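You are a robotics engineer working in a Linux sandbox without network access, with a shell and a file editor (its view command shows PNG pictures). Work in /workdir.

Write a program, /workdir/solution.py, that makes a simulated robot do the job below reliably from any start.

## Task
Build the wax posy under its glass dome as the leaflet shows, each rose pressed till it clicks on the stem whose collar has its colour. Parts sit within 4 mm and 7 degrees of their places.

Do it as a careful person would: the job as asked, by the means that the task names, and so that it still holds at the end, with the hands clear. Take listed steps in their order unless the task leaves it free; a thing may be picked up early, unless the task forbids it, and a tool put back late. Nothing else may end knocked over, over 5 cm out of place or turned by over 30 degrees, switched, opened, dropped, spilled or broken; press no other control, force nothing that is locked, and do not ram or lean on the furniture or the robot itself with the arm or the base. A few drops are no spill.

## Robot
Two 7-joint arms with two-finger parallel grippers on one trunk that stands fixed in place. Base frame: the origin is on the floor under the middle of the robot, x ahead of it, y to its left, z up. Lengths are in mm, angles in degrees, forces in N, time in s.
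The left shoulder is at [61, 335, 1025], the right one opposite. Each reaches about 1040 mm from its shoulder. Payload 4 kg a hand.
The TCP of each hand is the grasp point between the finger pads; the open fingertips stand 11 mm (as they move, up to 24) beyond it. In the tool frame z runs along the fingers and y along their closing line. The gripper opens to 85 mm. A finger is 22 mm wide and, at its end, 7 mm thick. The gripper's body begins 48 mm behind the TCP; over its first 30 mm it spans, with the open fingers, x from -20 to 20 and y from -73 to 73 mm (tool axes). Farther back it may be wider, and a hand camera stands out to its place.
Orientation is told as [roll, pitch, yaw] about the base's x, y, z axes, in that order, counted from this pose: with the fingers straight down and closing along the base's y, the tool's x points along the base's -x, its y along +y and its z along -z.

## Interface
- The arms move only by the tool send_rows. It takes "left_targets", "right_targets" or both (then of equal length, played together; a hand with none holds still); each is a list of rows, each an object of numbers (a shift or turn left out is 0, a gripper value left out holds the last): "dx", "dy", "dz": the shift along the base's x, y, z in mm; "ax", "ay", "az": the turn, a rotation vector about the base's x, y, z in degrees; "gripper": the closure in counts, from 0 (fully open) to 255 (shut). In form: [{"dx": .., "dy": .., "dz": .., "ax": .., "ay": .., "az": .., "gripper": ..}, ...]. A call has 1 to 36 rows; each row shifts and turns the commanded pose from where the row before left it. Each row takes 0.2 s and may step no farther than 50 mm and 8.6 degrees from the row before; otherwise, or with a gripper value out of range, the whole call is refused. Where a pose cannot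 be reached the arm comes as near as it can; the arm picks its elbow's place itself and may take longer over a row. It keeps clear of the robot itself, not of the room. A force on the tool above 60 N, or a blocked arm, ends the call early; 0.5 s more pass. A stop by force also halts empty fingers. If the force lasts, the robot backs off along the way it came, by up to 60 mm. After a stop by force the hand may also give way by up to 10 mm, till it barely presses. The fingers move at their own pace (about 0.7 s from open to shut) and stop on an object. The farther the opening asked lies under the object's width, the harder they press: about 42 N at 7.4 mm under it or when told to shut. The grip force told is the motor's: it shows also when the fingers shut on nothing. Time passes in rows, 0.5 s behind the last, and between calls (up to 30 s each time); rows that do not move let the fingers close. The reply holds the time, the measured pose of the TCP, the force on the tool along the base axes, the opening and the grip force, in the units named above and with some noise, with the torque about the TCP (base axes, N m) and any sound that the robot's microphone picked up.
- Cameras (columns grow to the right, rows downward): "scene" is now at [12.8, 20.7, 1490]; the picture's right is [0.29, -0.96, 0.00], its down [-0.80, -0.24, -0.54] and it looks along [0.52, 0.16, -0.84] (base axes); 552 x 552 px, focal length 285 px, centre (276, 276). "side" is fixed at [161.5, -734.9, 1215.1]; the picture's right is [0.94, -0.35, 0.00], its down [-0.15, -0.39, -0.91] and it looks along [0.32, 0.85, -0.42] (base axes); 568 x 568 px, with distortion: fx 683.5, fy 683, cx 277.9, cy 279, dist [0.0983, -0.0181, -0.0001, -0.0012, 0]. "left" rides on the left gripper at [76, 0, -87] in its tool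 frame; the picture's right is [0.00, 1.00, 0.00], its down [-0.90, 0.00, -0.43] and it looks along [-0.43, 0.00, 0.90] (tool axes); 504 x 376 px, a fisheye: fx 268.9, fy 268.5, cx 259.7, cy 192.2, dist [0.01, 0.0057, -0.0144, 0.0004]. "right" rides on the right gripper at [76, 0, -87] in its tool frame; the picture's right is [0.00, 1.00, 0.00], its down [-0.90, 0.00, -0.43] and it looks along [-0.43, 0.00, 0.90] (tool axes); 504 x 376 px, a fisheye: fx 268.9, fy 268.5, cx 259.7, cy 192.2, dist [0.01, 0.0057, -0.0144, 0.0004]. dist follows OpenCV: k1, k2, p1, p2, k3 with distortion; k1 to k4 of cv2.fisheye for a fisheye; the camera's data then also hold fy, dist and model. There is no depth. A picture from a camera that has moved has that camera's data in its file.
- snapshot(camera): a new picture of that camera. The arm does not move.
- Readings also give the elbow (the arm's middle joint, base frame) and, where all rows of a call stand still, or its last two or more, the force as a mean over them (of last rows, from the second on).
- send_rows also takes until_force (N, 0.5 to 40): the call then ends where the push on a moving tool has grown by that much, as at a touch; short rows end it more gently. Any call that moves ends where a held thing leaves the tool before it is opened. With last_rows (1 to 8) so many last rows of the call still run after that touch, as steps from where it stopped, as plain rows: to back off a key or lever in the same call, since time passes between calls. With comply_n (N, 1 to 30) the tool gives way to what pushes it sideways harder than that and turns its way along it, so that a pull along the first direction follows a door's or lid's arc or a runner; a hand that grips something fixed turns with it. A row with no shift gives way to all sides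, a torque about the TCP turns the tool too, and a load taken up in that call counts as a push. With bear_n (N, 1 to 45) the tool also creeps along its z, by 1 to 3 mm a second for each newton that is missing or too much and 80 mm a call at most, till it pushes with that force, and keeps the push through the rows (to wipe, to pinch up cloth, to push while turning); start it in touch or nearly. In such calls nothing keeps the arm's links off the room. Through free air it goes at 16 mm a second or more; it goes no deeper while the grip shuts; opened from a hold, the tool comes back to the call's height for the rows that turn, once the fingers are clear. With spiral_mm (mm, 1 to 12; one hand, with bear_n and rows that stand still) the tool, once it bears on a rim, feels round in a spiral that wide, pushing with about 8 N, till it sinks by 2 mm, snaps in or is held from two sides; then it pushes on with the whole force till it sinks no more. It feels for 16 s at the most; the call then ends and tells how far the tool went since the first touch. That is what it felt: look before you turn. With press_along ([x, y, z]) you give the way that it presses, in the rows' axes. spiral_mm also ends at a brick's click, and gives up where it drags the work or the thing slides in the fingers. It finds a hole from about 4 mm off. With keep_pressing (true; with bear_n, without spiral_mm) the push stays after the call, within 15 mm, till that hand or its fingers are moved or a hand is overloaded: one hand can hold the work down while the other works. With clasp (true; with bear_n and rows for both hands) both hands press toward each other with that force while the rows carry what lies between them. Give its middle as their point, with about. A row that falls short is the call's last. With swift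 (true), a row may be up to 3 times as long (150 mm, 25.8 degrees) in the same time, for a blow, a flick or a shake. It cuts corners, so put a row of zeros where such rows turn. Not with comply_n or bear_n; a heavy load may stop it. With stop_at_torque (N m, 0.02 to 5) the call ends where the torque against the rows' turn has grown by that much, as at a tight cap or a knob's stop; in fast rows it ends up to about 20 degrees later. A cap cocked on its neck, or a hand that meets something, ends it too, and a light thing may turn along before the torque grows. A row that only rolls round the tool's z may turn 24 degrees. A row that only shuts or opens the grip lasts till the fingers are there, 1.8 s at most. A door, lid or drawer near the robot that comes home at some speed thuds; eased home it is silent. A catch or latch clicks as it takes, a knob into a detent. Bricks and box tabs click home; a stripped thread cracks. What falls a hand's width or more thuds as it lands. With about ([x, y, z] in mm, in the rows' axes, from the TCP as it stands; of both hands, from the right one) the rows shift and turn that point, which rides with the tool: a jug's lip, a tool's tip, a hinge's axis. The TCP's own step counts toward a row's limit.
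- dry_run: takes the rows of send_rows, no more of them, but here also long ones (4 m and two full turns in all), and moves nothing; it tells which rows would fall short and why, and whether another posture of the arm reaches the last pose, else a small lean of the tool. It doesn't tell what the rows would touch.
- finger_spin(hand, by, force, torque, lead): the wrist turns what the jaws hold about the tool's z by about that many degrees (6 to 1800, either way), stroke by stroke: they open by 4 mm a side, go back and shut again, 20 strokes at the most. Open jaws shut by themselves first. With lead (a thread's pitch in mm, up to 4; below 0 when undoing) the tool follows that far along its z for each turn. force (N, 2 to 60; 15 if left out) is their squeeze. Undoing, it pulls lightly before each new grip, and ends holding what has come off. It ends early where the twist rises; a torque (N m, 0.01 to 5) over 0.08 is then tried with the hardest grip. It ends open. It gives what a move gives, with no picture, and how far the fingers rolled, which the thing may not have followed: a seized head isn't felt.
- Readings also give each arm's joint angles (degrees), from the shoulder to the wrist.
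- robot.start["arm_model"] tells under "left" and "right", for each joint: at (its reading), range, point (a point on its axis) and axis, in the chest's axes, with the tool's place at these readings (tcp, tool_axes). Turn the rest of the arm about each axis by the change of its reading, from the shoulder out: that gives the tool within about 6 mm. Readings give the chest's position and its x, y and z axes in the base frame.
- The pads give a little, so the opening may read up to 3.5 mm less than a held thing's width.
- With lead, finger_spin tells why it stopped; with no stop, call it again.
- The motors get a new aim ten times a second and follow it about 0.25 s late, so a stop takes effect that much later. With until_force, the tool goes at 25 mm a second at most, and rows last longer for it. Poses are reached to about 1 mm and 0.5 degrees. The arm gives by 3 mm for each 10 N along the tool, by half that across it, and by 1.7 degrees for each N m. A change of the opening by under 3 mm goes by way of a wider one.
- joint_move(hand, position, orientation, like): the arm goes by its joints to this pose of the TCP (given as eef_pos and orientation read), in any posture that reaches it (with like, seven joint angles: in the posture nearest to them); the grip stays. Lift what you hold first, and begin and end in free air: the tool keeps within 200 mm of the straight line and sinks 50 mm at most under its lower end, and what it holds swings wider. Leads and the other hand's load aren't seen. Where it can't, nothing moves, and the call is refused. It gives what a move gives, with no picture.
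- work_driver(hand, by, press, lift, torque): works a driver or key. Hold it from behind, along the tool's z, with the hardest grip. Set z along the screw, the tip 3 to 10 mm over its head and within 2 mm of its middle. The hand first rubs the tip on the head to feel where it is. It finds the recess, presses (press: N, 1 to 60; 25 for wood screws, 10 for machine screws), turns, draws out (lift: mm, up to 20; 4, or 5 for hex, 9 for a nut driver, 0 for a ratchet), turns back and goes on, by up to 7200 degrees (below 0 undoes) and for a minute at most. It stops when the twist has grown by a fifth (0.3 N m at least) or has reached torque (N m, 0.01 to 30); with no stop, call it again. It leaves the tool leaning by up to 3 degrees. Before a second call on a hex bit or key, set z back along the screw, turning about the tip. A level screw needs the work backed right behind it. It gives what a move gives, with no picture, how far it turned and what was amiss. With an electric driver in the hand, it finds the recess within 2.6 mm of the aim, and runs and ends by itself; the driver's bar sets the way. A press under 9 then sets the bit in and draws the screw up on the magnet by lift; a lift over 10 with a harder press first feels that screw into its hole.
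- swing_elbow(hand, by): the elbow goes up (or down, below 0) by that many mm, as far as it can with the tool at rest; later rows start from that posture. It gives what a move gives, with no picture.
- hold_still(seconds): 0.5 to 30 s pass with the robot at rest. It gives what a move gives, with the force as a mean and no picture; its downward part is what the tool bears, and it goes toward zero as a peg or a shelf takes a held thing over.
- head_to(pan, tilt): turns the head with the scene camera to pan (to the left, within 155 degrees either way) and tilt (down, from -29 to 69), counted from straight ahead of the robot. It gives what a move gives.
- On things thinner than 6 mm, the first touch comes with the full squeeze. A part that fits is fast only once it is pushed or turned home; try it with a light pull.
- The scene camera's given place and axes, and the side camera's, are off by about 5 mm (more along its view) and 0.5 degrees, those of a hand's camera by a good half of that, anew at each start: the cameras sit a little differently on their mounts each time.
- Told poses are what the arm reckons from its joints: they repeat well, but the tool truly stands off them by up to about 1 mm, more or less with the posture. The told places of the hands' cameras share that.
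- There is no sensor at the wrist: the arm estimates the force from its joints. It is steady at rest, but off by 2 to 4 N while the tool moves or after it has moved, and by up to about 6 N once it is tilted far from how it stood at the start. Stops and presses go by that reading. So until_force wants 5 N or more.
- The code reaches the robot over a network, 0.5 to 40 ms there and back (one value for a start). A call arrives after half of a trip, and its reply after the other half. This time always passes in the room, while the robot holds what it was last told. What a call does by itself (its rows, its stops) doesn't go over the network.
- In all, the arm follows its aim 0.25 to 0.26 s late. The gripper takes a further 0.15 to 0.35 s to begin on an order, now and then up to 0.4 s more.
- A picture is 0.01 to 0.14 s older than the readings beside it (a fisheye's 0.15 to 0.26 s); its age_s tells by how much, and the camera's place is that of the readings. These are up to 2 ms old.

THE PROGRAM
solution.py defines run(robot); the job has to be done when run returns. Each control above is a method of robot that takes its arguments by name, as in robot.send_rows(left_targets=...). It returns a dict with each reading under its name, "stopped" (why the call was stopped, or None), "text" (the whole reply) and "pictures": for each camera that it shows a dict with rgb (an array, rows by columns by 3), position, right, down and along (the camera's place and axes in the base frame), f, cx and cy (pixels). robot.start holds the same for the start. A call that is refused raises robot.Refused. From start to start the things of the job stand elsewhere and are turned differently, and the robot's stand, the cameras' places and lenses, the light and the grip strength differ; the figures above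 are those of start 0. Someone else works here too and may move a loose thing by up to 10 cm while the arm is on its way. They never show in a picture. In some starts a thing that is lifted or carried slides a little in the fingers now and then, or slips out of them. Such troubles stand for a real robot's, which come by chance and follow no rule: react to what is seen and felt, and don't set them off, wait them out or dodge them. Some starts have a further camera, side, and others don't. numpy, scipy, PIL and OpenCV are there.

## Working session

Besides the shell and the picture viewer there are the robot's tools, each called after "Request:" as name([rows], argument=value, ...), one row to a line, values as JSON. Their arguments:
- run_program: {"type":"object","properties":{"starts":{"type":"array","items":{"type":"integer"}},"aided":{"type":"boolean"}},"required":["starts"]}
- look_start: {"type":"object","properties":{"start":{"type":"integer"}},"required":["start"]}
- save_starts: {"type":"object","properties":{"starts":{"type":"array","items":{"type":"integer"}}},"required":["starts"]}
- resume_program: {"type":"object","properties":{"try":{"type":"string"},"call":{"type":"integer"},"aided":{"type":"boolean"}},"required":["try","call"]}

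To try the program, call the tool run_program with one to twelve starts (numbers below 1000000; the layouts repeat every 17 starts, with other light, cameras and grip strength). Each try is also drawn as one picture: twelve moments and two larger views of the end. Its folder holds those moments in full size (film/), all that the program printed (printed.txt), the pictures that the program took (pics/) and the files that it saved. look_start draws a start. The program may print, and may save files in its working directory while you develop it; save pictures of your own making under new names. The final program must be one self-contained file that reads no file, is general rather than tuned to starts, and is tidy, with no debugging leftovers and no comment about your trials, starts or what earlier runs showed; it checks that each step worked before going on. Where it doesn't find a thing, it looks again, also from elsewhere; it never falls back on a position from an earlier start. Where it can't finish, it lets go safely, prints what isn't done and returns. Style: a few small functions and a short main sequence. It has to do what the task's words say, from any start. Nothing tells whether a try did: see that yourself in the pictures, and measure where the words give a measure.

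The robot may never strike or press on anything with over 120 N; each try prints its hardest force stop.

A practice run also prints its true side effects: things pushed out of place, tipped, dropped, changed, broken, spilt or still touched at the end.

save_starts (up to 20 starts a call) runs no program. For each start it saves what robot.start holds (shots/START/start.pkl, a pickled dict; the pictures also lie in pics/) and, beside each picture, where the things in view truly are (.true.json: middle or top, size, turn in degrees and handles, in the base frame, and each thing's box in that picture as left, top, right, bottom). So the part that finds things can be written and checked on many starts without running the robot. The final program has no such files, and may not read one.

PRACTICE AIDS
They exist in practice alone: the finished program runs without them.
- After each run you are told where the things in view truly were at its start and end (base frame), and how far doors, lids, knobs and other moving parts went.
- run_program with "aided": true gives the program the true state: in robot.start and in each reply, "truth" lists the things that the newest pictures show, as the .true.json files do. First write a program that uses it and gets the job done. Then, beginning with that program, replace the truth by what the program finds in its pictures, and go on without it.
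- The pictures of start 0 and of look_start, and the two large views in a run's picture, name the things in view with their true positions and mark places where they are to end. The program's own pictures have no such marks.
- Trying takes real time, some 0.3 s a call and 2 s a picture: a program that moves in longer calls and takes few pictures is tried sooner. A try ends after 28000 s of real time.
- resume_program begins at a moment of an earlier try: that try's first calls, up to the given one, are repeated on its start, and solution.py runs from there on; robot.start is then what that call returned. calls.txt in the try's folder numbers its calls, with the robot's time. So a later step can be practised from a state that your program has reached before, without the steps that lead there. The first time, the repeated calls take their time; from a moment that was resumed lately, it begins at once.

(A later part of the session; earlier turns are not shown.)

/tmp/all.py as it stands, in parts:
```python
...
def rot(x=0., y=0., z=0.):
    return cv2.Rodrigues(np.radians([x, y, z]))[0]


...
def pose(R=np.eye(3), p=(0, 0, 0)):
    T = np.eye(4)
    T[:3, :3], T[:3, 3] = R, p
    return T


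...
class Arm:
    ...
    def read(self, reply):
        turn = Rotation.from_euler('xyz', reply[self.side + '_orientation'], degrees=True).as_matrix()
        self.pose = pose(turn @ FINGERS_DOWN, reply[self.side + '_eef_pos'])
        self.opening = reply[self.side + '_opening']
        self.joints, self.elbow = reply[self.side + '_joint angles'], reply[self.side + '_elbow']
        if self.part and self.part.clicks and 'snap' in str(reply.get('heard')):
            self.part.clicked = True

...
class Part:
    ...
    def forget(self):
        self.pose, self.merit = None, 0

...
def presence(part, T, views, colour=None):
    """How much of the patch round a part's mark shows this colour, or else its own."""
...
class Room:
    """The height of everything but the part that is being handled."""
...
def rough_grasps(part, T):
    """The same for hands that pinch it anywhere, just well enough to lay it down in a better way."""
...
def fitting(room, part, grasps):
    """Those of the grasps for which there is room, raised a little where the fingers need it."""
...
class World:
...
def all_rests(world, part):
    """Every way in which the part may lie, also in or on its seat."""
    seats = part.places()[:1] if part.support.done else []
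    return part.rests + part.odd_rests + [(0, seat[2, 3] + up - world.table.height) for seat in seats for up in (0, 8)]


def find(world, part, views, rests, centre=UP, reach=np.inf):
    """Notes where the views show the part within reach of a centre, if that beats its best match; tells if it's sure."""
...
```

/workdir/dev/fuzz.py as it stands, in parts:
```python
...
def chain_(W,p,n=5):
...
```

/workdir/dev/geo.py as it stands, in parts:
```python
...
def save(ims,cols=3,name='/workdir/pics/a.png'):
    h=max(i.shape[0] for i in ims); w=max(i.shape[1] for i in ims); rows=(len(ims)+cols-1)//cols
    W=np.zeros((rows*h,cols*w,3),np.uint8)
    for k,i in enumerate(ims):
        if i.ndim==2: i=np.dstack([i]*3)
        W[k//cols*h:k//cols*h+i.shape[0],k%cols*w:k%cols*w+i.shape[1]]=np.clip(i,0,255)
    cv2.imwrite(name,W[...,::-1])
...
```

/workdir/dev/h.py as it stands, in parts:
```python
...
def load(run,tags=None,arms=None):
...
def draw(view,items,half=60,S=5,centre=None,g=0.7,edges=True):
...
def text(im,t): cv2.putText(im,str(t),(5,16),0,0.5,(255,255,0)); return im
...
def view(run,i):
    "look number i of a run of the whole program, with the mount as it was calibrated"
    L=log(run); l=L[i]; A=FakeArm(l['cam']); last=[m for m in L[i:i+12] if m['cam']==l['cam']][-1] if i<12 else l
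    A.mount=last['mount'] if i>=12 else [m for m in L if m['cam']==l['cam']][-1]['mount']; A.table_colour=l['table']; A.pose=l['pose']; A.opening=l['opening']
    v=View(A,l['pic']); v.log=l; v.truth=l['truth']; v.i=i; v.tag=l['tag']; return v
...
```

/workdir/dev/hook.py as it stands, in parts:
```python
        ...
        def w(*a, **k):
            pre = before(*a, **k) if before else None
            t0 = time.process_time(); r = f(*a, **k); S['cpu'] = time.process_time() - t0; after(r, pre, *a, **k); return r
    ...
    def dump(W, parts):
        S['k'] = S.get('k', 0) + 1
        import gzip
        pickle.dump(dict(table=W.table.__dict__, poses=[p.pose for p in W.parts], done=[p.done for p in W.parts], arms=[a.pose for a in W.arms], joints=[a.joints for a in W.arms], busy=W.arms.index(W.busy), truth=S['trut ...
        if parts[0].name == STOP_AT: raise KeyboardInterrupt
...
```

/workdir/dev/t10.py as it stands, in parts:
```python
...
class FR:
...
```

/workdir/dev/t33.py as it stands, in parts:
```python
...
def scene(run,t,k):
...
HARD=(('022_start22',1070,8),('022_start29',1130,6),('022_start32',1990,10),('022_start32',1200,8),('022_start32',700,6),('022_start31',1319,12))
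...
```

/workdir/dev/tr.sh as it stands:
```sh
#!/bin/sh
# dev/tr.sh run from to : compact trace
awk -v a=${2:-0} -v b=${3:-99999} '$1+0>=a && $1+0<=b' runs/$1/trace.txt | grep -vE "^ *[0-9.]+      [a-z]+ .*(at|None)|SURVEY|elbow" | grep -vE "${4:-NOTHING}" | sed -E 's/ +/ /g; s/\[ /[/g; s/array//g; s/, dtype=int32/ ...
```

```bash
cd /workdir && W=165 dev/tr.sh 024_start51 1085 1460 'look|still' | awk '!/refresh green|refresh holder/ || n++%3==0' | head -60
```

```text
1085.7 INSPECT red rose score 0.95 at [294.9 148. 754.6] tilt 60 ERR [-0.1 0. 0.6] tt 57 yaw 124.0 cpu 1
1085.7 PLAN 15 red rose left direct cost 7.4 [308.7 148. 769.6 0. -0. 32. ] open 51 lean 28 cpu 0.1
1098.9 take True opening 38.9 F [-1.9, -0.4, -0.7]
1114.6 refresh holder share 0.70 presence 0.84 moved [-0.2 -1.2 0.3] at [448.6 98.7 773.4] tilt 0 yaw 0 ERR [-1.4 -0.3 -0.6] tt 0 yaw 150.0
1114.6 refresh red stem share 0.24 presence 0.32 moved [0. 0. 0.] at [431.9 126. 790.8] tilt 6 ERR [-4.1 3. -1.2] tt 3 yaw -120.0
1114.6 hold share 0.82 moved [-0.8 -0.6 1. ] [0.7 -2. -0.6] at [428.2 127.7 886.9] tilt 2 ERR [-0.8 -0.3 -0.1] tt 3 yaw 35.0
1116.7 refresh red stem share 0.30 presence 0.32 moved [-0. -0.2 0.4] at [431. 124.6 791.2] tilt 6 ERR [-5. 1.6 -0.8] tt 3 yaw -120.0
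1124.9 feel left -1.1 of 8 xy [-0.1 0.2] steps [3.3 2.2 2.3 2.6 1.4 0.4 0.4 -0. ] Fz [7 14 18]
1132.7 feel left -1.5 of 8 xy [-0. -0.8] steps [0.8 0.4 0.6 0.3] Fz [9 13 16]
1139.9 feel left -2.9 of 8 xy [-0.4 -0.1] steps [0.3 0.7 0.4] Fz [4 8 14]
1142.6 refresh red stem share 0.25 presence 0.39 moved [0. 0. 0.] at [433.7 126.3 790.3] tilt 6 ERR [-5.3 0.3 -0.7] tt 0 yaw -120.0
1142.6 hold share 0.57 moved [0.4 -1.2 2.5] [-0.1 -27.9 -0. ] at [425.6 122.3 886. ] tilt 28 ERR [-6.4 -6.7 -1. ] tt 23 yaw 48.0
1145.8 refresh holder share 0.56 presence 0.81 moved [0.4 0.7 0.5] at [449.8 99.9 773.5] tilt 0 yaw -6 ERR [-1.2 -0.1 -0.5] tt 0 yaw 146.0
1145.8 refresh red stem share 0.13 presence 0.25 moved [0. 0. 0.] at [435.3 127.6 790.8] tilt 6 ERR [-3.7 1.6 -0.2] tt 0 yaw -120.0
1145.8 hold share 0.60 moved [0. -0.6 0.4] [-0.1 0. -0. ] at [430.2 127.2 886.2] tilt 0 ERR [-6.8 -5.8 -4.8] tt 36 yaw 42.0
1147.9 refresh red stem share 0.30 presence 0.19 moved [-0.2 -0.2 0.2] at [432.7 125.5 790.7] tilt 9 ERR [-6.3 -0.5 -0.3] tt 0 yaw -120.0
1154.7 feel left -3.3 of 8 xy [0.4 -0.7] steps [2.4 2.8 2.4 2.3 2.6 2.4] Fz [0 0 2]
1157.5 refresh red stem share 0.30 presence 0.27 moved [0. 0. 0.] at [433.2 125.8 790.3] tilt 9 ERR [-4.8 -0.2 -1.7] tt 3 yaw -120.0
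1157.5 hold share 0.60 moved [0.1 -0.1 -0.2] [-0.1 -0.3 -0. ] at [428.5 125.3 887.1] tilt 0 ERR [-6.5 -4.7 -4.9] tt 36 yaw 42.0
1159.8 refresh holder share 0.56 presence 0.71 moved [0.1 0. -0.1] at [449.9 99.8 773. ] tilt 0 yaw -3 ERR [-1.1 -0.2 -1. ] tt 0 yaw 146.0
1159.8 refresh red stem share 0.31 presence 0.18 moved [0.1 -0.3 0.3] at [432.6 123.5 790.4] tilt 10 ERR [-5.4 -2.5 -1.6] tt 3 yaw -120.0
1166.4 feel left -3.1 of 8 xy [-0.1 -0.2] steps [2.9 2.4 2.4 2.4 2.3 1.6] Fz [1 2 1]
1169.2 refresh red stem share 0.32 presence 0.06 moved [-0.1 -0.1 0.1] at [431.4 123.5 790.4] tilt 12 ERR [-6.6 -1.5 -1.6] tt 4 yaw -119.0
1169.2 hold share 0.59 moved [-1.1 -0.3 1.2] [0.2 -7.7 0.1] at [427.7 119.7 885.4] tilt 8 ERR [-7.3 -7.3 -5.6] tt 37 yaw 42.0
1171.3 refresh red stem share 0.18 presence 0.06 moved [0. 0. 0.] at [431.2 123.7 790.6] tilt 12 ERR [-6.8 -1.3 -1.4] tt 4 yaw -119.0
1171.3 hold share 0.54 moved [0.6 -0. 0.2] [-0. 10.3 -0. ] at [426.6 123.2 886.4] tilt 10 ERR [-6.4 -4.8 -7.6] tt 42 yaw 39.0
1173.6 refresh holder share 0.60 presence 0.83 moved [0.3 -0.2 -0.3] at [450. 99.9 773.5] tilt 0 yaw -3 ERR [-1. -0.1 -0.5] tt 0 yaw 146.0
1173.6 refresh red stem share 0.28 presence 0.09 moved [0. 0. 0.] at [431.9 123.6 790.4] tilt 12 ERR [-6.1 -1.4 -1.6] tt 4 yaw -119.0
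1173.6 hold share 0.60 moved [0.1 0.1 -1. ] [-0.1 -0.6 0. ] at [425.9 121.4 887.4] tilt 1 ERR [-7.1 -5.6 -4.6] tt 35 yaw 43.0
1175.7 refresh red stem share 0.31 presence 0.16 moved [0.1 -0. -0. ] at [431.9 123.4 790. ] tilt 11 ERR [-6.1 -1.6 -2. ] tt 4 yaw -119.0
1177.3 MISHAP the left arm fell short go<insert<put (([431.4, 118. , 872.8, 254.8, -0.6, -1.9]), ([59, 31, 43, 108, -28, 49, -77]))
1179.6 MISHAP the left arm fell short go<travel<lay_down (([428. , 118.4, 877.7, 254.3, 0.9, 0.1]), ([60, 32, 44, 105, -26, 53, -78]))
1198.3 feel left -0.3 of 8 xy [-0.6 -0.3] steps [3.1 2.2 2.2 2.4 3.1 2.3 2.3 2.3 2.7 2.5] Fz [0 1 3]
1200.8 laid down [487. 240.1 853. 89.6 -0.3 0.5]
1281.8 PLAN 16 red rose left ROUGH cost 3.2 [484. 247.1 774.9 90. 15. -0. ] open 52 lean 75 cpu 4.6
1297.2 take True opening 38.9 F [-3.1, -0.9, 0.0]
1314.7 feel left 0.3 of 8 xy [0.3 -0.9] steps [2.4 2.4 2.3 3.3 2.5 1.9 2.8 2.4 2. 3.3] Fz [0 1 0]
1318.2 laid down [580. 421.1 846.1 92.9 14.8 0.5]
1332.9 INSPECT red rose score 0.90 at [579.6 415.3 754.6] tilt 60 ERR [0.6 0.3 0.6] tt 57 yaw -146.0 cpu 2
1332.9 PLAN 17 red rose left direct cost 1.5 [579.9 430.5 768.5 88.6 -40. 1. ] open 51 lean 20 cpu 0.1
1348.7 take True opening 38.9 F [1.9, 1.8, 1.9]
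1356.5 refresh red stem share 0.24 presence 0.00 moved [0. 0. 0.] at [433. 125.4 790.6] tilt 11 ERR [-6. 0.4 -1.4] tt 3 yaw -118.0
1356.5 hold share 0.81 moved [-0. 0.2 0.1] [-1. -2.8 0.5] at [425.9 120.9 886.2] tilt 3 ERR [0.9 -0.1 1.2] tt 4 yaw -84.0
1358.4 refresh holder share 0.53 presence 0.66 moved [0. -0.1 -0.2] at [450.2 101.2 773.4] tilt 0 yaw -5 ERR [-0.8 1.2 -0.6] tt 0 yaw 147.0
1358.4 refresh red stem share 0.27 presence 0.00 moved [0. 0. 0.] at [432.8 125.2 790.3] tilt 11 ERR [-6.2 0.2 -1.7] tt 3 yaw -118.0
1358.4 hold share 0.84 moved [1. -0. -0.3] [-0.3 -2.2 -0.1] at [428.7 122.9 886.4] tilt 2 ERR [0.7 -0.1 1.4] tt 0 yaw -83.0
1360.6 refresh red stem share 0.25 presence 0.00 moved [0. 0. 0.] at [434. 125.6 790.8] tilt 11 ERR [-5. 0.6 -1.2] tt 3 yaw -118.0
1367.5 feel left -3.2 of 8 xy [-0.3 0. ] steps [2.6 2.6 2.1 3. 2.3 2. ] Fz [0 0 0]
1370.3 refresh red stem share 0.20 presence 0.00 moved [0. 0. 0.] at [432.7 125. 790.6] tilt 11 ERR [-6.3 -0. -1.4] tt 4 yaw -118.0
1370.3 hold share 0.85 moved [-0.4 -0.3 0.3] [0.1 0.9 -0.1] at [428.6 123.5 886. ] tilt 1 ERR [0.6 0.5 1. ] tt 2 yaw -84.0
1372.6 refresh holder share 0.48 presence 0.70 moved [-0. 0.1 0.1] at [450.4 101.2 773.7] tilt 0 yaw -5 ERR [-0.6 1.2 -0.3] tt 0 yaw 147.0
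1372.6 refresh red stem share 0.16 presence 0.00 moved [0. 0. 0.] at [433.1 125.3 790.7] tilt 11 ERR [-5.9 0.3 -1.3] tt 4 yaw -118.0
1379.3 feel left -4.1 of 8 xy [0. -0.4] steps [2.4 2.6 2.6 2.2 2.5 2.1] Fz [-1 -2 0]
1382.1 refresh red stem share 0.19 presence 0.00 moved [0. 0. 0.] at [432.8 125. 790.6] tilt 11 ERR [-6.2 0. -1.4] tt 4 yaw -118.0
1382.1 hold share 0.81 moved [-0.5 0.2 0.2] [-0.3 1.6 0.1] at [427.6 123.2 886.2] tilt 2 ERR [0.6 0.2 1.2] tt 1 yaw -84.0
1384.2 refresh red stem share 0.24 presence 0.00 moved [0. 0. 0.] at [433. 125.2 790.5] tilt 11 ERR [-6. 0.2 -1.5] tt 4 yaw -118.0
1390.9 feel left -2.9 of 8 xy [0.6 -0.1] steps [2. 2.4 2.8 2.2 2.8 1.7] Fz [0 0 2]
1393.7 refresh holder share 0.52 presence 0.72 moved [0.1 -0.2 -0.1] at [450.3 101. 773.4] tilt 0 yaw -5 ERR [-0.7 1. -0.6] tt 0 yaw 147.0
1393.7 refresh red stem share 0.25 presence 0.00 moved [0. 0. 0.] at [433.4 125.2 790.4] tilt 11 ERR [-5.6 -0.8 -1.6] tt 3 yaw -117.0
1393.7 hold share 0.79 moved [0.4 -0.1 -0.4] [-0.1 -1. 0. ] at [427.8 122.8 886.2] tilt 1 ERR [0.8 -0.2 1.2] tt 0 yaw -84.0
```

```bash
cd /workdir && W=165 dev/tr.sh 024_start51 840 910 'look|still' | head -24; cat > /tmp/a.py <<'E'
exec(open('/workdir/dev/w.py').read())
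run='024_start51'; L=log(run); W=World(FR()); p=W.parts[6]; pic=[]
for t in (855,1114,1116,1356,1360,1545,1547,1975):
    i=min(i for i,l in enumerate(L) if l['t']>t and 'aim' in l['tag']); v=view(run,i); T=L[i+1]['poses'][6]
    pic.append(text(draw(v,[(p.seated_shape,T)],half=60,S=2.5,edges=False),'%d'%L[i]['t']))
save(pic,4)
E
python3 /tmp/a.py
```

```text
 842.3 refresh yellow rose share 0.72 presence 1.00 moved [0.3 -0. 0.1] at [435.2 74.2 814.6] tilt 0 ERR [-0.8 0.2 -0.4] tt 0 yaw 75.0
 842.3 PLAN 13 red rose right direct cost 0.5 [338. 12.1 777.5 -195. 5.2 19.3] open 51 lean 20 cpu 0.4
 855.9 take True opening 38.4 F [-1.0, -0.8, -0.6]
 862.8 refresh holder share 0.49 presence 0.62 moved [-0.4 -0.1 -0.1] at [448.7 100.1 773.3] tilt 0 yaw 0 ERR [-1.3 1.1 -0.7] tt 0 yaw 150.0
 862.8 refresh red stem share 0.23 presence 0.00 moved [0. 0. 0.] at [434. 125.4 790.8] tilt 0 ERR [-1. 1.4 -0.2] tt 0 yaw -120.0
 862.8 hold share 0.83 moved [-0.4 -0.3 0.5] [0.4 0.3 -0.3] at [433.1 124.9 886.8] tilt 1 ERR [-0.9 -0.1 -0.2] tt 1 yaw -107.0
 865.0 refresh holder share 0.50 presence 0.66 moved [0.4 -0.1 0. ] at [449.1 100. 773.4] tilt 0 yaw -1 ERR [-0.9 1. -0.6] tt 0 yaw 150.0
 865.0 refresh red stem share 0.36 presence 0.00 moved [-0.3 0.3 0.7] at [432.9 128.1 791.4] tilt 6 ERR [-2.1 4.1 0.4] tt 0 yaw -120.0
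 870.3 feel left 7.3 of 8 xy [0.3 0.2] steps [1.7 0.3 0.6 0.2] Fz [2 6 8]
 872.8 refresh holder share 0.46 presence 0.67 moved [-0. -0.2 -0.4] at [449. 99.9 772.9] tilt 0 yaw 2 ERR [-1. 0.9 -1.1] tt 0 yaw 150.0
 872.8 refresh red stem share 0.21 presence 0.00 moved [0. 0. 0.] at [431.8 126.8 790.3] tilt 6 ERR [-3.2 2.8 -0.7] tt 0 yaw -120.0
 872.8 hold share 0.82 moved [0.4 -0.2 0.4] [0.1 -0.9 0. ] at [431.7 130.3 888. ] tilt 1 ERR [-0.3 0.3 0. ] tt 1 yaw -107.0
 875.0 refresh holder share 0.49 presence 0.63 moved [-0.3 0. 0.4] at [448.7 99.9 773.4] tilt 0 yaw -1 ERR [-1.3 0.9 -0.6] tt 0 yaw 150.0
 875.0 refresh red stem share 0.18 presence 0.00 moved [0. 0. 0.] at [432.5 127.5 790.7] tilt 6 ERR [-2.5 3.5 -0.3] tt 0 yaw -120.0
 880.3 feel left 7.3 of 8 xy [0.1 0.4] steps [2.8 0.3 0.3 0.4] Fz [4 7 9]
 882.9 refresh holder share 0.45 presence 0.68 moved [0.2 -0. -0.4] at [448.9 99.9 772.9] tilt 0 yaw 1 ERR [-1.1 0.9 -1.1] tt 0 yaw 150.0
 882.9 refresh red stem share 0.19 presence 0.00 moved [0. 0. 0.] at [432.1 127.1 790.3] tilt 6 ERR [-2.9 3.1 -0.7] tt 0 yaw -120.0
 882.9 hold share 0.85 moved [-0.4 0. 0.1] [0. 1.1 -0. ] at [431.6 130.3 887.9] tilt 1 ERR [-0.4 0.3 -0.1] tt 0 yaw -107.0
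 885.0 refresh holder share 0.48 presence 0.64 moved [-0.1 -0.1 0.5] at [448.8 99.8 773.4] tilt 0 yaw -0 ERR [-1.2 0.8 -0.6] tt 0 yaw 150.0
 885.0 refresh red stem share 0.27 presence 0.00 moved [0. 0. 0.] at [432.4 127.3 790.7] tilt 6 ERR [-2.6 3.3 -0.3] tt 0 yaw -120.0
 890.2 feel left 7.8 of 8 xy [0.7 0.1] steps [2.4 0.7 0.3 0.2] Fz [3 6 9]
 892.8 refresh holder share 0.45 presence 0.68 moved [-0. 0. -0.2] at [448.8 99.9 773.2] tilt 0 yaw 2 ERR [-1.2 0.9 -0.8] tt 0 yaw 150.0
 892.8 refresh red stem share 0.20 presence 0.00 moved [0. 0. 0.] at [431.5 126.8 790.6] tilt 6 ERR [-3.5 2.8 -0.4] tt 0 yaw -120.0
 892.8 hold share 0.86 moved [0.1 0.2 -0.2] [-0.2 -1.3 0.1] at [431.1 129.4 887.2] tilt 1 ERR [-0.9 0.4 0.2] tt 1 yaw -108.0
```

View /workdir/pics/a.png

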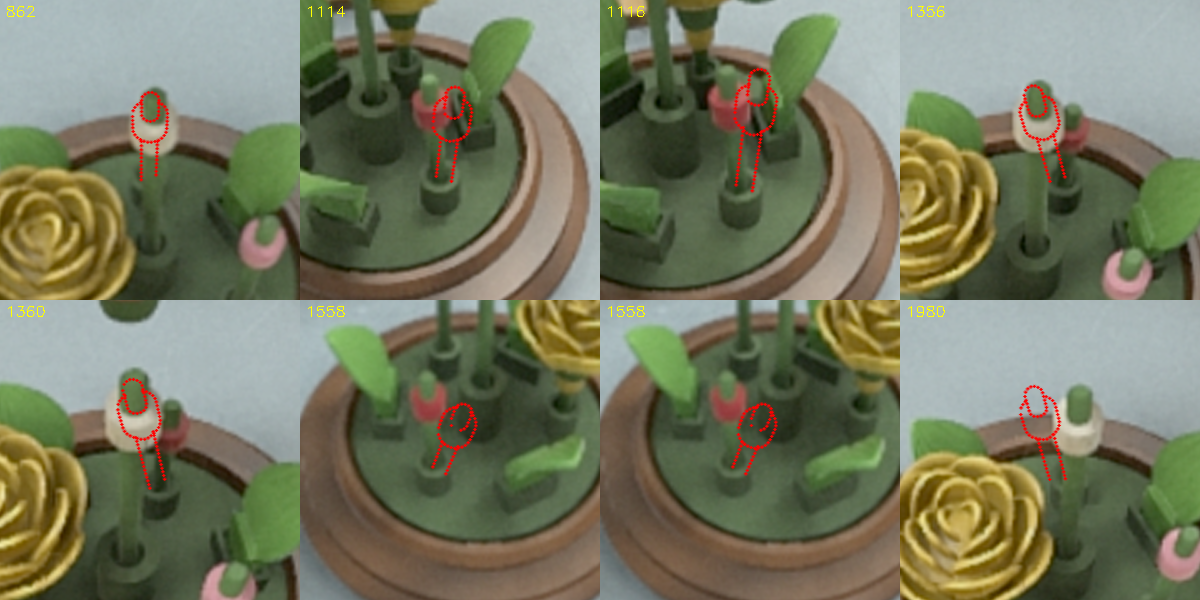

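```bash
cd /workdir && grep -H "INJECT" runs/024*/trace.txt | sed -E 's/runs.024_start//; s/.trace.txt//; s/ +/ /g' | cut -c1-100; cat > dev/t34.py <<'E'
import glob,re,sys,numpy as np
rows=[]
for f in sorted(sum((glob.glob('/workdir/runs/%s*/trace.txt'%a) for a in sys.argv[1:]),[])):
    part=None; cur=None
    for l in open(f):
        m=re.match(r'\s*([\d.]+) PLAN (\d+ )?([a-z ]+?) (left|right) (\w+)',l)
        if m: part=m[3]; cur=dict(run=f.split('/')[-2],t=m[1],part=part,r=[],feel=[]); rows.append(cur)
        m=re.search(r'refresh (\w+) stem share (\S+) presence (\S+) .* tilt (\d+) ERR \[(.*?)\]',l)
        if m and part and 'rose' in part: cur['r'].append((float(m[2]),float(m[3]),int(m[4]),np.linalg.norm(np.float64(m[5].split())[:2])))
        m=re.search(r'feel left (\S+) of (\d+)',l)
        if m and cur: cur['feel'].append('snap' in l)
R=[c for c in rows if c['r']]
for col in ('yellow','red','pink','white'):
    X=np.array([c['r'][1][:4] for c in R if c['part'].startswith(col) and len(c['r'])>1])
    print(col,len(X),'share',np.percentile(X[:,0],[0,10,50]).round(2),'presence',np.percentile(X[:,1],[0,10,25,50]).round(2),'tilt',np.percentile(X[:,2],[50,90,100]),'err',np.percentile(X[:,3],[50,90,100]).round(1))
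for c in R:
    if c['feel']!=[True] or min(r[1] for r in c['r'][:2])<0.4: print(c['run'],c['t'],c['part'],[tuple(round(float(x),2) for x in r) for r in c['r'][:2]],''.join('S' if s else '-' for s in c['feel']))
E
python3 dev/t34.py 021 023 024
```

```text
51: 464.4 INJECT carry leaf [514.1 250.6 903.1 94.8 -42.9 0.4]
53: 597.7 INJECT carry pink stem [ 579.9 44.5 986.1 -269.4 19.8 0.1]
54: 132.9 INJECT carry holder [600.4 50.9 850.8 74.9 0.2 0.6]
54:1077.8 INJECT carry red rose [ 552.7 -108.1 911.7 -157.3 6.6 -4.7]
54:1343.5 INJECT carry white rose [594.8 50.2 898.2 -14.6 -5.1 -19.5]
55:1321.4 INJECT carry pink rose [479.3 49.8 867.8 149.1 8.7 17.4]
56: 831.9 INJECT carry red rose [374.6 -3.7 906.9 245.8 -16. 7.5]
57: 136.5 INJECT carry holder [453.1 48.4 862.1 164.9 2.9 11.4]
58: 140.5 INJECT carry holder [449.9 99.1 824.8 138.1 8.1 8.4]
59: 285.5 INJECT carry leaf [ 402.3 152.7 901. -230.8 -25.6 -14.7]
60: 782.9 INJECT carry red rose [ 534.9 72.9 883.6 -240.3 16.1 10. ]
66: 391.7 INJECT carry leaf [ 302.7 12.6 835. -238.5 -38.3 -23.8]
66: 632.6 INJECT carry yellow stem [382.9 80.3 903.3 -74.7 -19.1 -5.7]
yellow 29 share [0.49 0.53 0.61] presence [0.69 0.8  0.81 0.83] tilt [1.  1.2 2. ] err [0.9 1.3 2.2]
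red 36 share [0.2  0.22 0.29] presence [0. 0. 0. 0.] tilt [ 1.  8. 13.] err [1.3 5.8 8.1]
pink 28 share [0.55 0.58 0.64] presence [0.43 0.67 0.71 0.73] tilt [1.  1.3 7. ] err [0.9 1.7 2.8]
white 28 share [0.45 0.52 0.6 ] presence [0.58 0.67 0.72 0.74] tilt [0. 1. 2.] err [0.7 1.7 2.8]
021_start1 777.0 red rose [(0.26, 0.0, 1.0, 0.71), (0.27, 0.0, 1.0, 0.58)] S
021_start11 591.3 red rose [(0.3, 0.0, 1.0, 0.76), (0.24, 0.04, 1.0, 1.71)] S
021_start15 592.7 red rose [(0.6, 0.57, 2.0, 1.22), (0.78, 0.67, 1.0, 1.0)] -S
021_start15 665.0 white rose [(0.71, 0.76, 0.0, 0.81), (0.56, 0.58, 0.0, 1.3)] --S
021_start16 620.4 red rose [(0.26, 0.0, 1.0, 3.64), (0.22, 0.0, 1.0, 1.17)] S
021_start2 724.2 red rose [(0.2, 0.0, 1.0, 0.82), (0.22, 0.0, 1.0, 0.1)] S
023_start34 903.2 red rose [(0.24, 0.0, 1.0, 1.97), (0.23, 0.03, 1.0, 2.06)] S
023_start36 678.9 red rose [(0.24, 0.0, 0.0, 1.2), (0.41, 0.19, 1.0, 0.86)] S
023_start37 1328.2 red rose [(0.22, 0.0, 1.0, 2.22), (0.25, 0.06, 1.0, 1.14)] S
023_start38 749.2 red rose [(0.24, 0.0, 0.0, 0.85), (0.22, 0.0, 0.0, 1.12)] S
023_start42 978.6 red rose [(0.18, 0.0, 0.0, 0.72), (0.2, 0.0, 0.0, 1.06)] S
023_start43 913.9 red rose [(0.17, 0.0, 0.0, 2.02), (0.2, 0.0, 0.0, 1.0)] S
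023_start46 669.5 red rose [(0.32, 0.0, 2.0, 0.89), (0.33, 0.0, 5.0, 3.14)] --S
023_start46 757.9 white rose [(0.59, 0.76, 0.0, 2.32), (0.57, 0.74, 1.0, 2.77)] --S
023_start47 1235.3 red rose [(0.28, 0.0, 0.0, 3.32), (0.22, 0.0, 0.0, 4.57)] -S
023_start48 682.9 yellow rose [(0.65, 0.8, 1.0, 1.08), (0.58, 0.81, 1.0, 1.14)] ---------
024_start51 842.3 red rose [(0.23, 0.0, 0.0, 1.72), (0.36, 0.0, 6.0, 4.61)] ----
024_start51 1085.7 red rose [(0.24, 0.32, 6.0, 5.08), (0.3, 0.32, 6.0, 5.25)] ------
024_start51 1332.9 red rose [(0.24, 0.0, 11.0, 6.01), (0.27, 0.0, 11.0, 6.2)] ---------
024_start51 1526.7 red rose [(0.23, 0.0, 13.0, 7.84), (0.26, 0.0, 13.0, 8.07)] ---------
024_start51 1737.1 red rose [(0.25, 0.0, 13.0, 7.16), (0.21, 0.0, 13.0, 7.33)] ----
024_start51 1957.7 red rose [(0.28, 0.0, 10.0, 7.31), (0.24, 0.0, 10.0, 5.51)] ----------
024_start51 2257.8 red rose [(0.55, 0.24, 3.0, 1.46), (0.61, 0.41, 3.0, 1.46)] S
024_start53 782.5 red rose [(0.21, 0.0, 1.0, 1.61), (0.28, 0.0, 1.0, 2.83)] S
024_start55 809.2 red rose [(0.25, 0.0, 1.0, 2.47), (0.37, 0.0, 5.0, 6.01)] -
024_start55 968.0 red rose [(0.55, 0.66, 2.0, 1.8), (0.65, 0.64, 1.0, 1.55)] ---------
024_start57 847.8 red rose [(0.22, 0.0, 0.0, 1.36), (0.22, 0.0, 0.0, 3.28)] S
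024_start58 1028.9 red rose [(0.29, 0.0, 1.0, 1.3), (0.37, 0.0, 1.0, 1.33)] S
024_start60 760.0 red rose [(0.25, 0.0, 0.0, 0.76)] 
024_start62 600.1 red rose [(0.27, 0.0, 0.0, 0.7), (0.21, 0.0, 0.0, 0.99)] S
024_start63 670.7 red rose [(0.2, 0.0, 0.0, 1.46), (0.26, 0.0, 0.0, 1.35)] S
```

```bash
cd /workdir && grep -E "INSPECT yellow stem|yellow stem [01]\.|PLAN.*stem|yellow stem.*None" runs/024_start66/trace.txt | sed -E 's/ +/ /g; s/\[ /[/g; s/array//g' | awk '$1>630' | cut -c1-140 | head -14; cat > /tmp/a.py <<'E'
exec(open('/workdir/dev/t33.py').read().split("if __name__")[0])
W,p,V,tr=scene('024_start66',640,5); print(tr['centre'],tr['tilt'])
c=np.array(tr['centre'],float); h=p.corners[:,2].max()/2
best=max(((presence(p,T,V),a,T) for a in range(0,360,3) for R in [rot(z=a)@rot(y=tr['tilt'])] for T in [pose(R,c-h*R[:,2])]),key=lambda x:x[0])
p.forget(); find(W,p,V,all_rests(W,p),c,70)
pic=[draw(v,[(p.shape,p.pose)] if p.pose is not None else [],half=75,S=2.6,centre=c,edges=False) for v in V]
p.pose=best[2]; print(best[:2],chain_(W,p,1))
T=pickle.load(open('/workdir/dev/true_hard.pkl','rb')); T['024_start66',640]=p.pose; pickle.dump(T,open('/workdir/dev/true_hard.pkl','wb'))
save(pic,3)
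E
python3 /tmp/a.py
```

```text
 703.6 yellow stem 0.43 ODD at [383.8 116.5 769.8] tilt 90 ERR [1.8 16.5 -3.2] true tilt 109 yaw 29.0
 748.7 INSPECT yellow stem score 0.41 at [380.7 100.5 770.5] tilt 94 ERR [-1.3 0.5 -2.5] true tilt 109 yaw 29.0 cpu 15
 748.7 PLAN 10 pink stem left direct cost 0.5 [404. -78.4 824.2 30. 10. -17.3] open 23 lean 20 cpu 5.9
 801.7 PLAN 11 white stem left direct cost 0.5 [404.2 -158.4 853.2 30. 10. -17.3] open 23 lean 20 cpu 4.5
 844.0 PLAN 12 red stem left direct cost 0.4 [404.7 -119.9 811.2 45. 14.1 -14.1] open 23 lean 20 cpu 4.4
 961.6 yellow stem 0.42 ODD at [383.4 113.2 771.9] tilt 111 ERR [3.4 16.2 3.9] true tilt 85 yaw -22.0
1004.7 INSPECT yellow stem score 0.44 at [250.1 172.7 787.7] tilt 37 ERR [-129.9 75.7 19.7] true tilt 85 yaw -22.0 cpu 15
1004.7 PLAN 14 yellow stem left direct cost 1.3 [262.9 158.4 806.9 80.5 40.4 28.7] open 23 lean 20 cpu 0.1
1026.5 PLAN 15 yellow stem left direct cost 1.0 [264.5 143.7 806.9 78.3 41.5 27.1] open 23 lean 20 cpu 0.1
1067.9 INSPECT yellow stem score 0.41 at [260.3 174.7 791.7] tilt 43 ERR [-119.7 77.7 23.7] true tilt 85 yaw -22.0 cpu 16
1091.9 PLAN 16 yellow stem right ROUGH cost 2.9 [254.3 175.8 817.2 -195. 0. 0. ] open 22 lean 43 cpu 7.9
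1107.4 PLAN 17 yellow stem right ROUGH cost 1.0 [261.6 173.4 817.2 -210. 0. 0. ] open 22 lean 43 cpu 7.3
1172.8 INSPECT yellow stem score 0.41 at [245.9 181.3 788.8] tilt 6 ERR [-134.1 84.3 20.8] true tilt 85 yaw -22.0 cpu 15
1172.8 PLAN 18 yellow stem left direct cost 0.8 [251.8 174.7 814.4 119.3 20. 15.7] open 23 lean 20 cpu 0.4
[382.0, 100.0, 773.0] 109
(np.float32(0.74035645), 90) ['NONE']
```

View /workdir/pics/a.png

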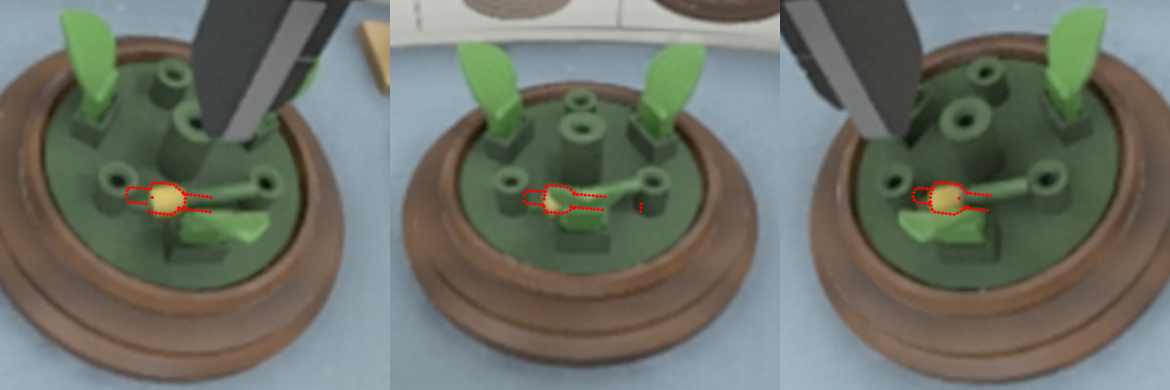

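```bash
cd /workdir && cat > /tmp/a.py <<'E'
exec(open('/workdir/dev/t33.py').read().split("if __name__")[0])
from itertools import combinations
TRUE=pickle.load(open('/workdir/dev/true_hard.pkl','rb'))
for run,t,k in HARD[:3]+(('024_start66',640,5),):
    W,p,V,tr=scene(run,t,k); p.pose=TRUE[run,t]
    G=sorted(rough_grasps(p,p.pose),key=itemgetter(0))
    others=[q for q in W.parts[2:] if q.done]
    def test(gone):
        keep=[q.pose for q in gone]
        for q in gone: q.pose=None
        room=Room(W,p); F=sorted(fitting(room,p,G),key=itemgetter(0))
        for q,T in zip(gone,keep): q.pose=T
        return len(F),[round(f[0],1) for f in F[:1]]
    print(run,p.name,'all gone',test(others))
    for q in others: print('    without',q.name,(q.pose[:2,3]-W.base.pose[:2,3]).round(),test([q]))
E
python3 /tmp/a.py | sed 's/np.float64//g'
```

```text
022_start22 white stem all gone (47, [(14.5)])
    without leaf [16. 29.] (0, [])
    without leaf [-32.  -0.] (0, [])
    without leaf [ 15. -28.] (0, [])
    without yellow stem [-14. -25.] (0, [])
    without red stem [-14.  25.] (0, [])
    without pink stem [30. -0.] (0, [])
022_start29 red stem all gone (86, [(4.3)])
    without leaf [16. 29.] (0, [])
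    without leaf [ 15. -28.] (0, [])
    without leaf [-33.   1.] (0, [])
    without yellow stem [-16. -25.] (0, [])
    without pink stem [28. -2.] (0, [])
022_start32 red rose all gone (1221, [(1.8)])
    without leaf [15. 28.] (0, [])
    without leaf [ 16. -28.] (0, [])
    without leaf [-34.   0.] (0, [])
    without yellow stem [-14. -25.] (0, [])
    without red stem [-14.  25.] (0, [])
    without pink stem [28.  1.] (0, [])
    without white stem [-0.  0.] (0, [])
    without yellow rose [-14. -26.] (0, [])
024_start66 yellow stem all gone (0, [])
    without leaf [16. 29.] (0, [])
    without leaf [ 16. -27.] (0, [])
    without leaf [-33.  -1.] (0, [])
```

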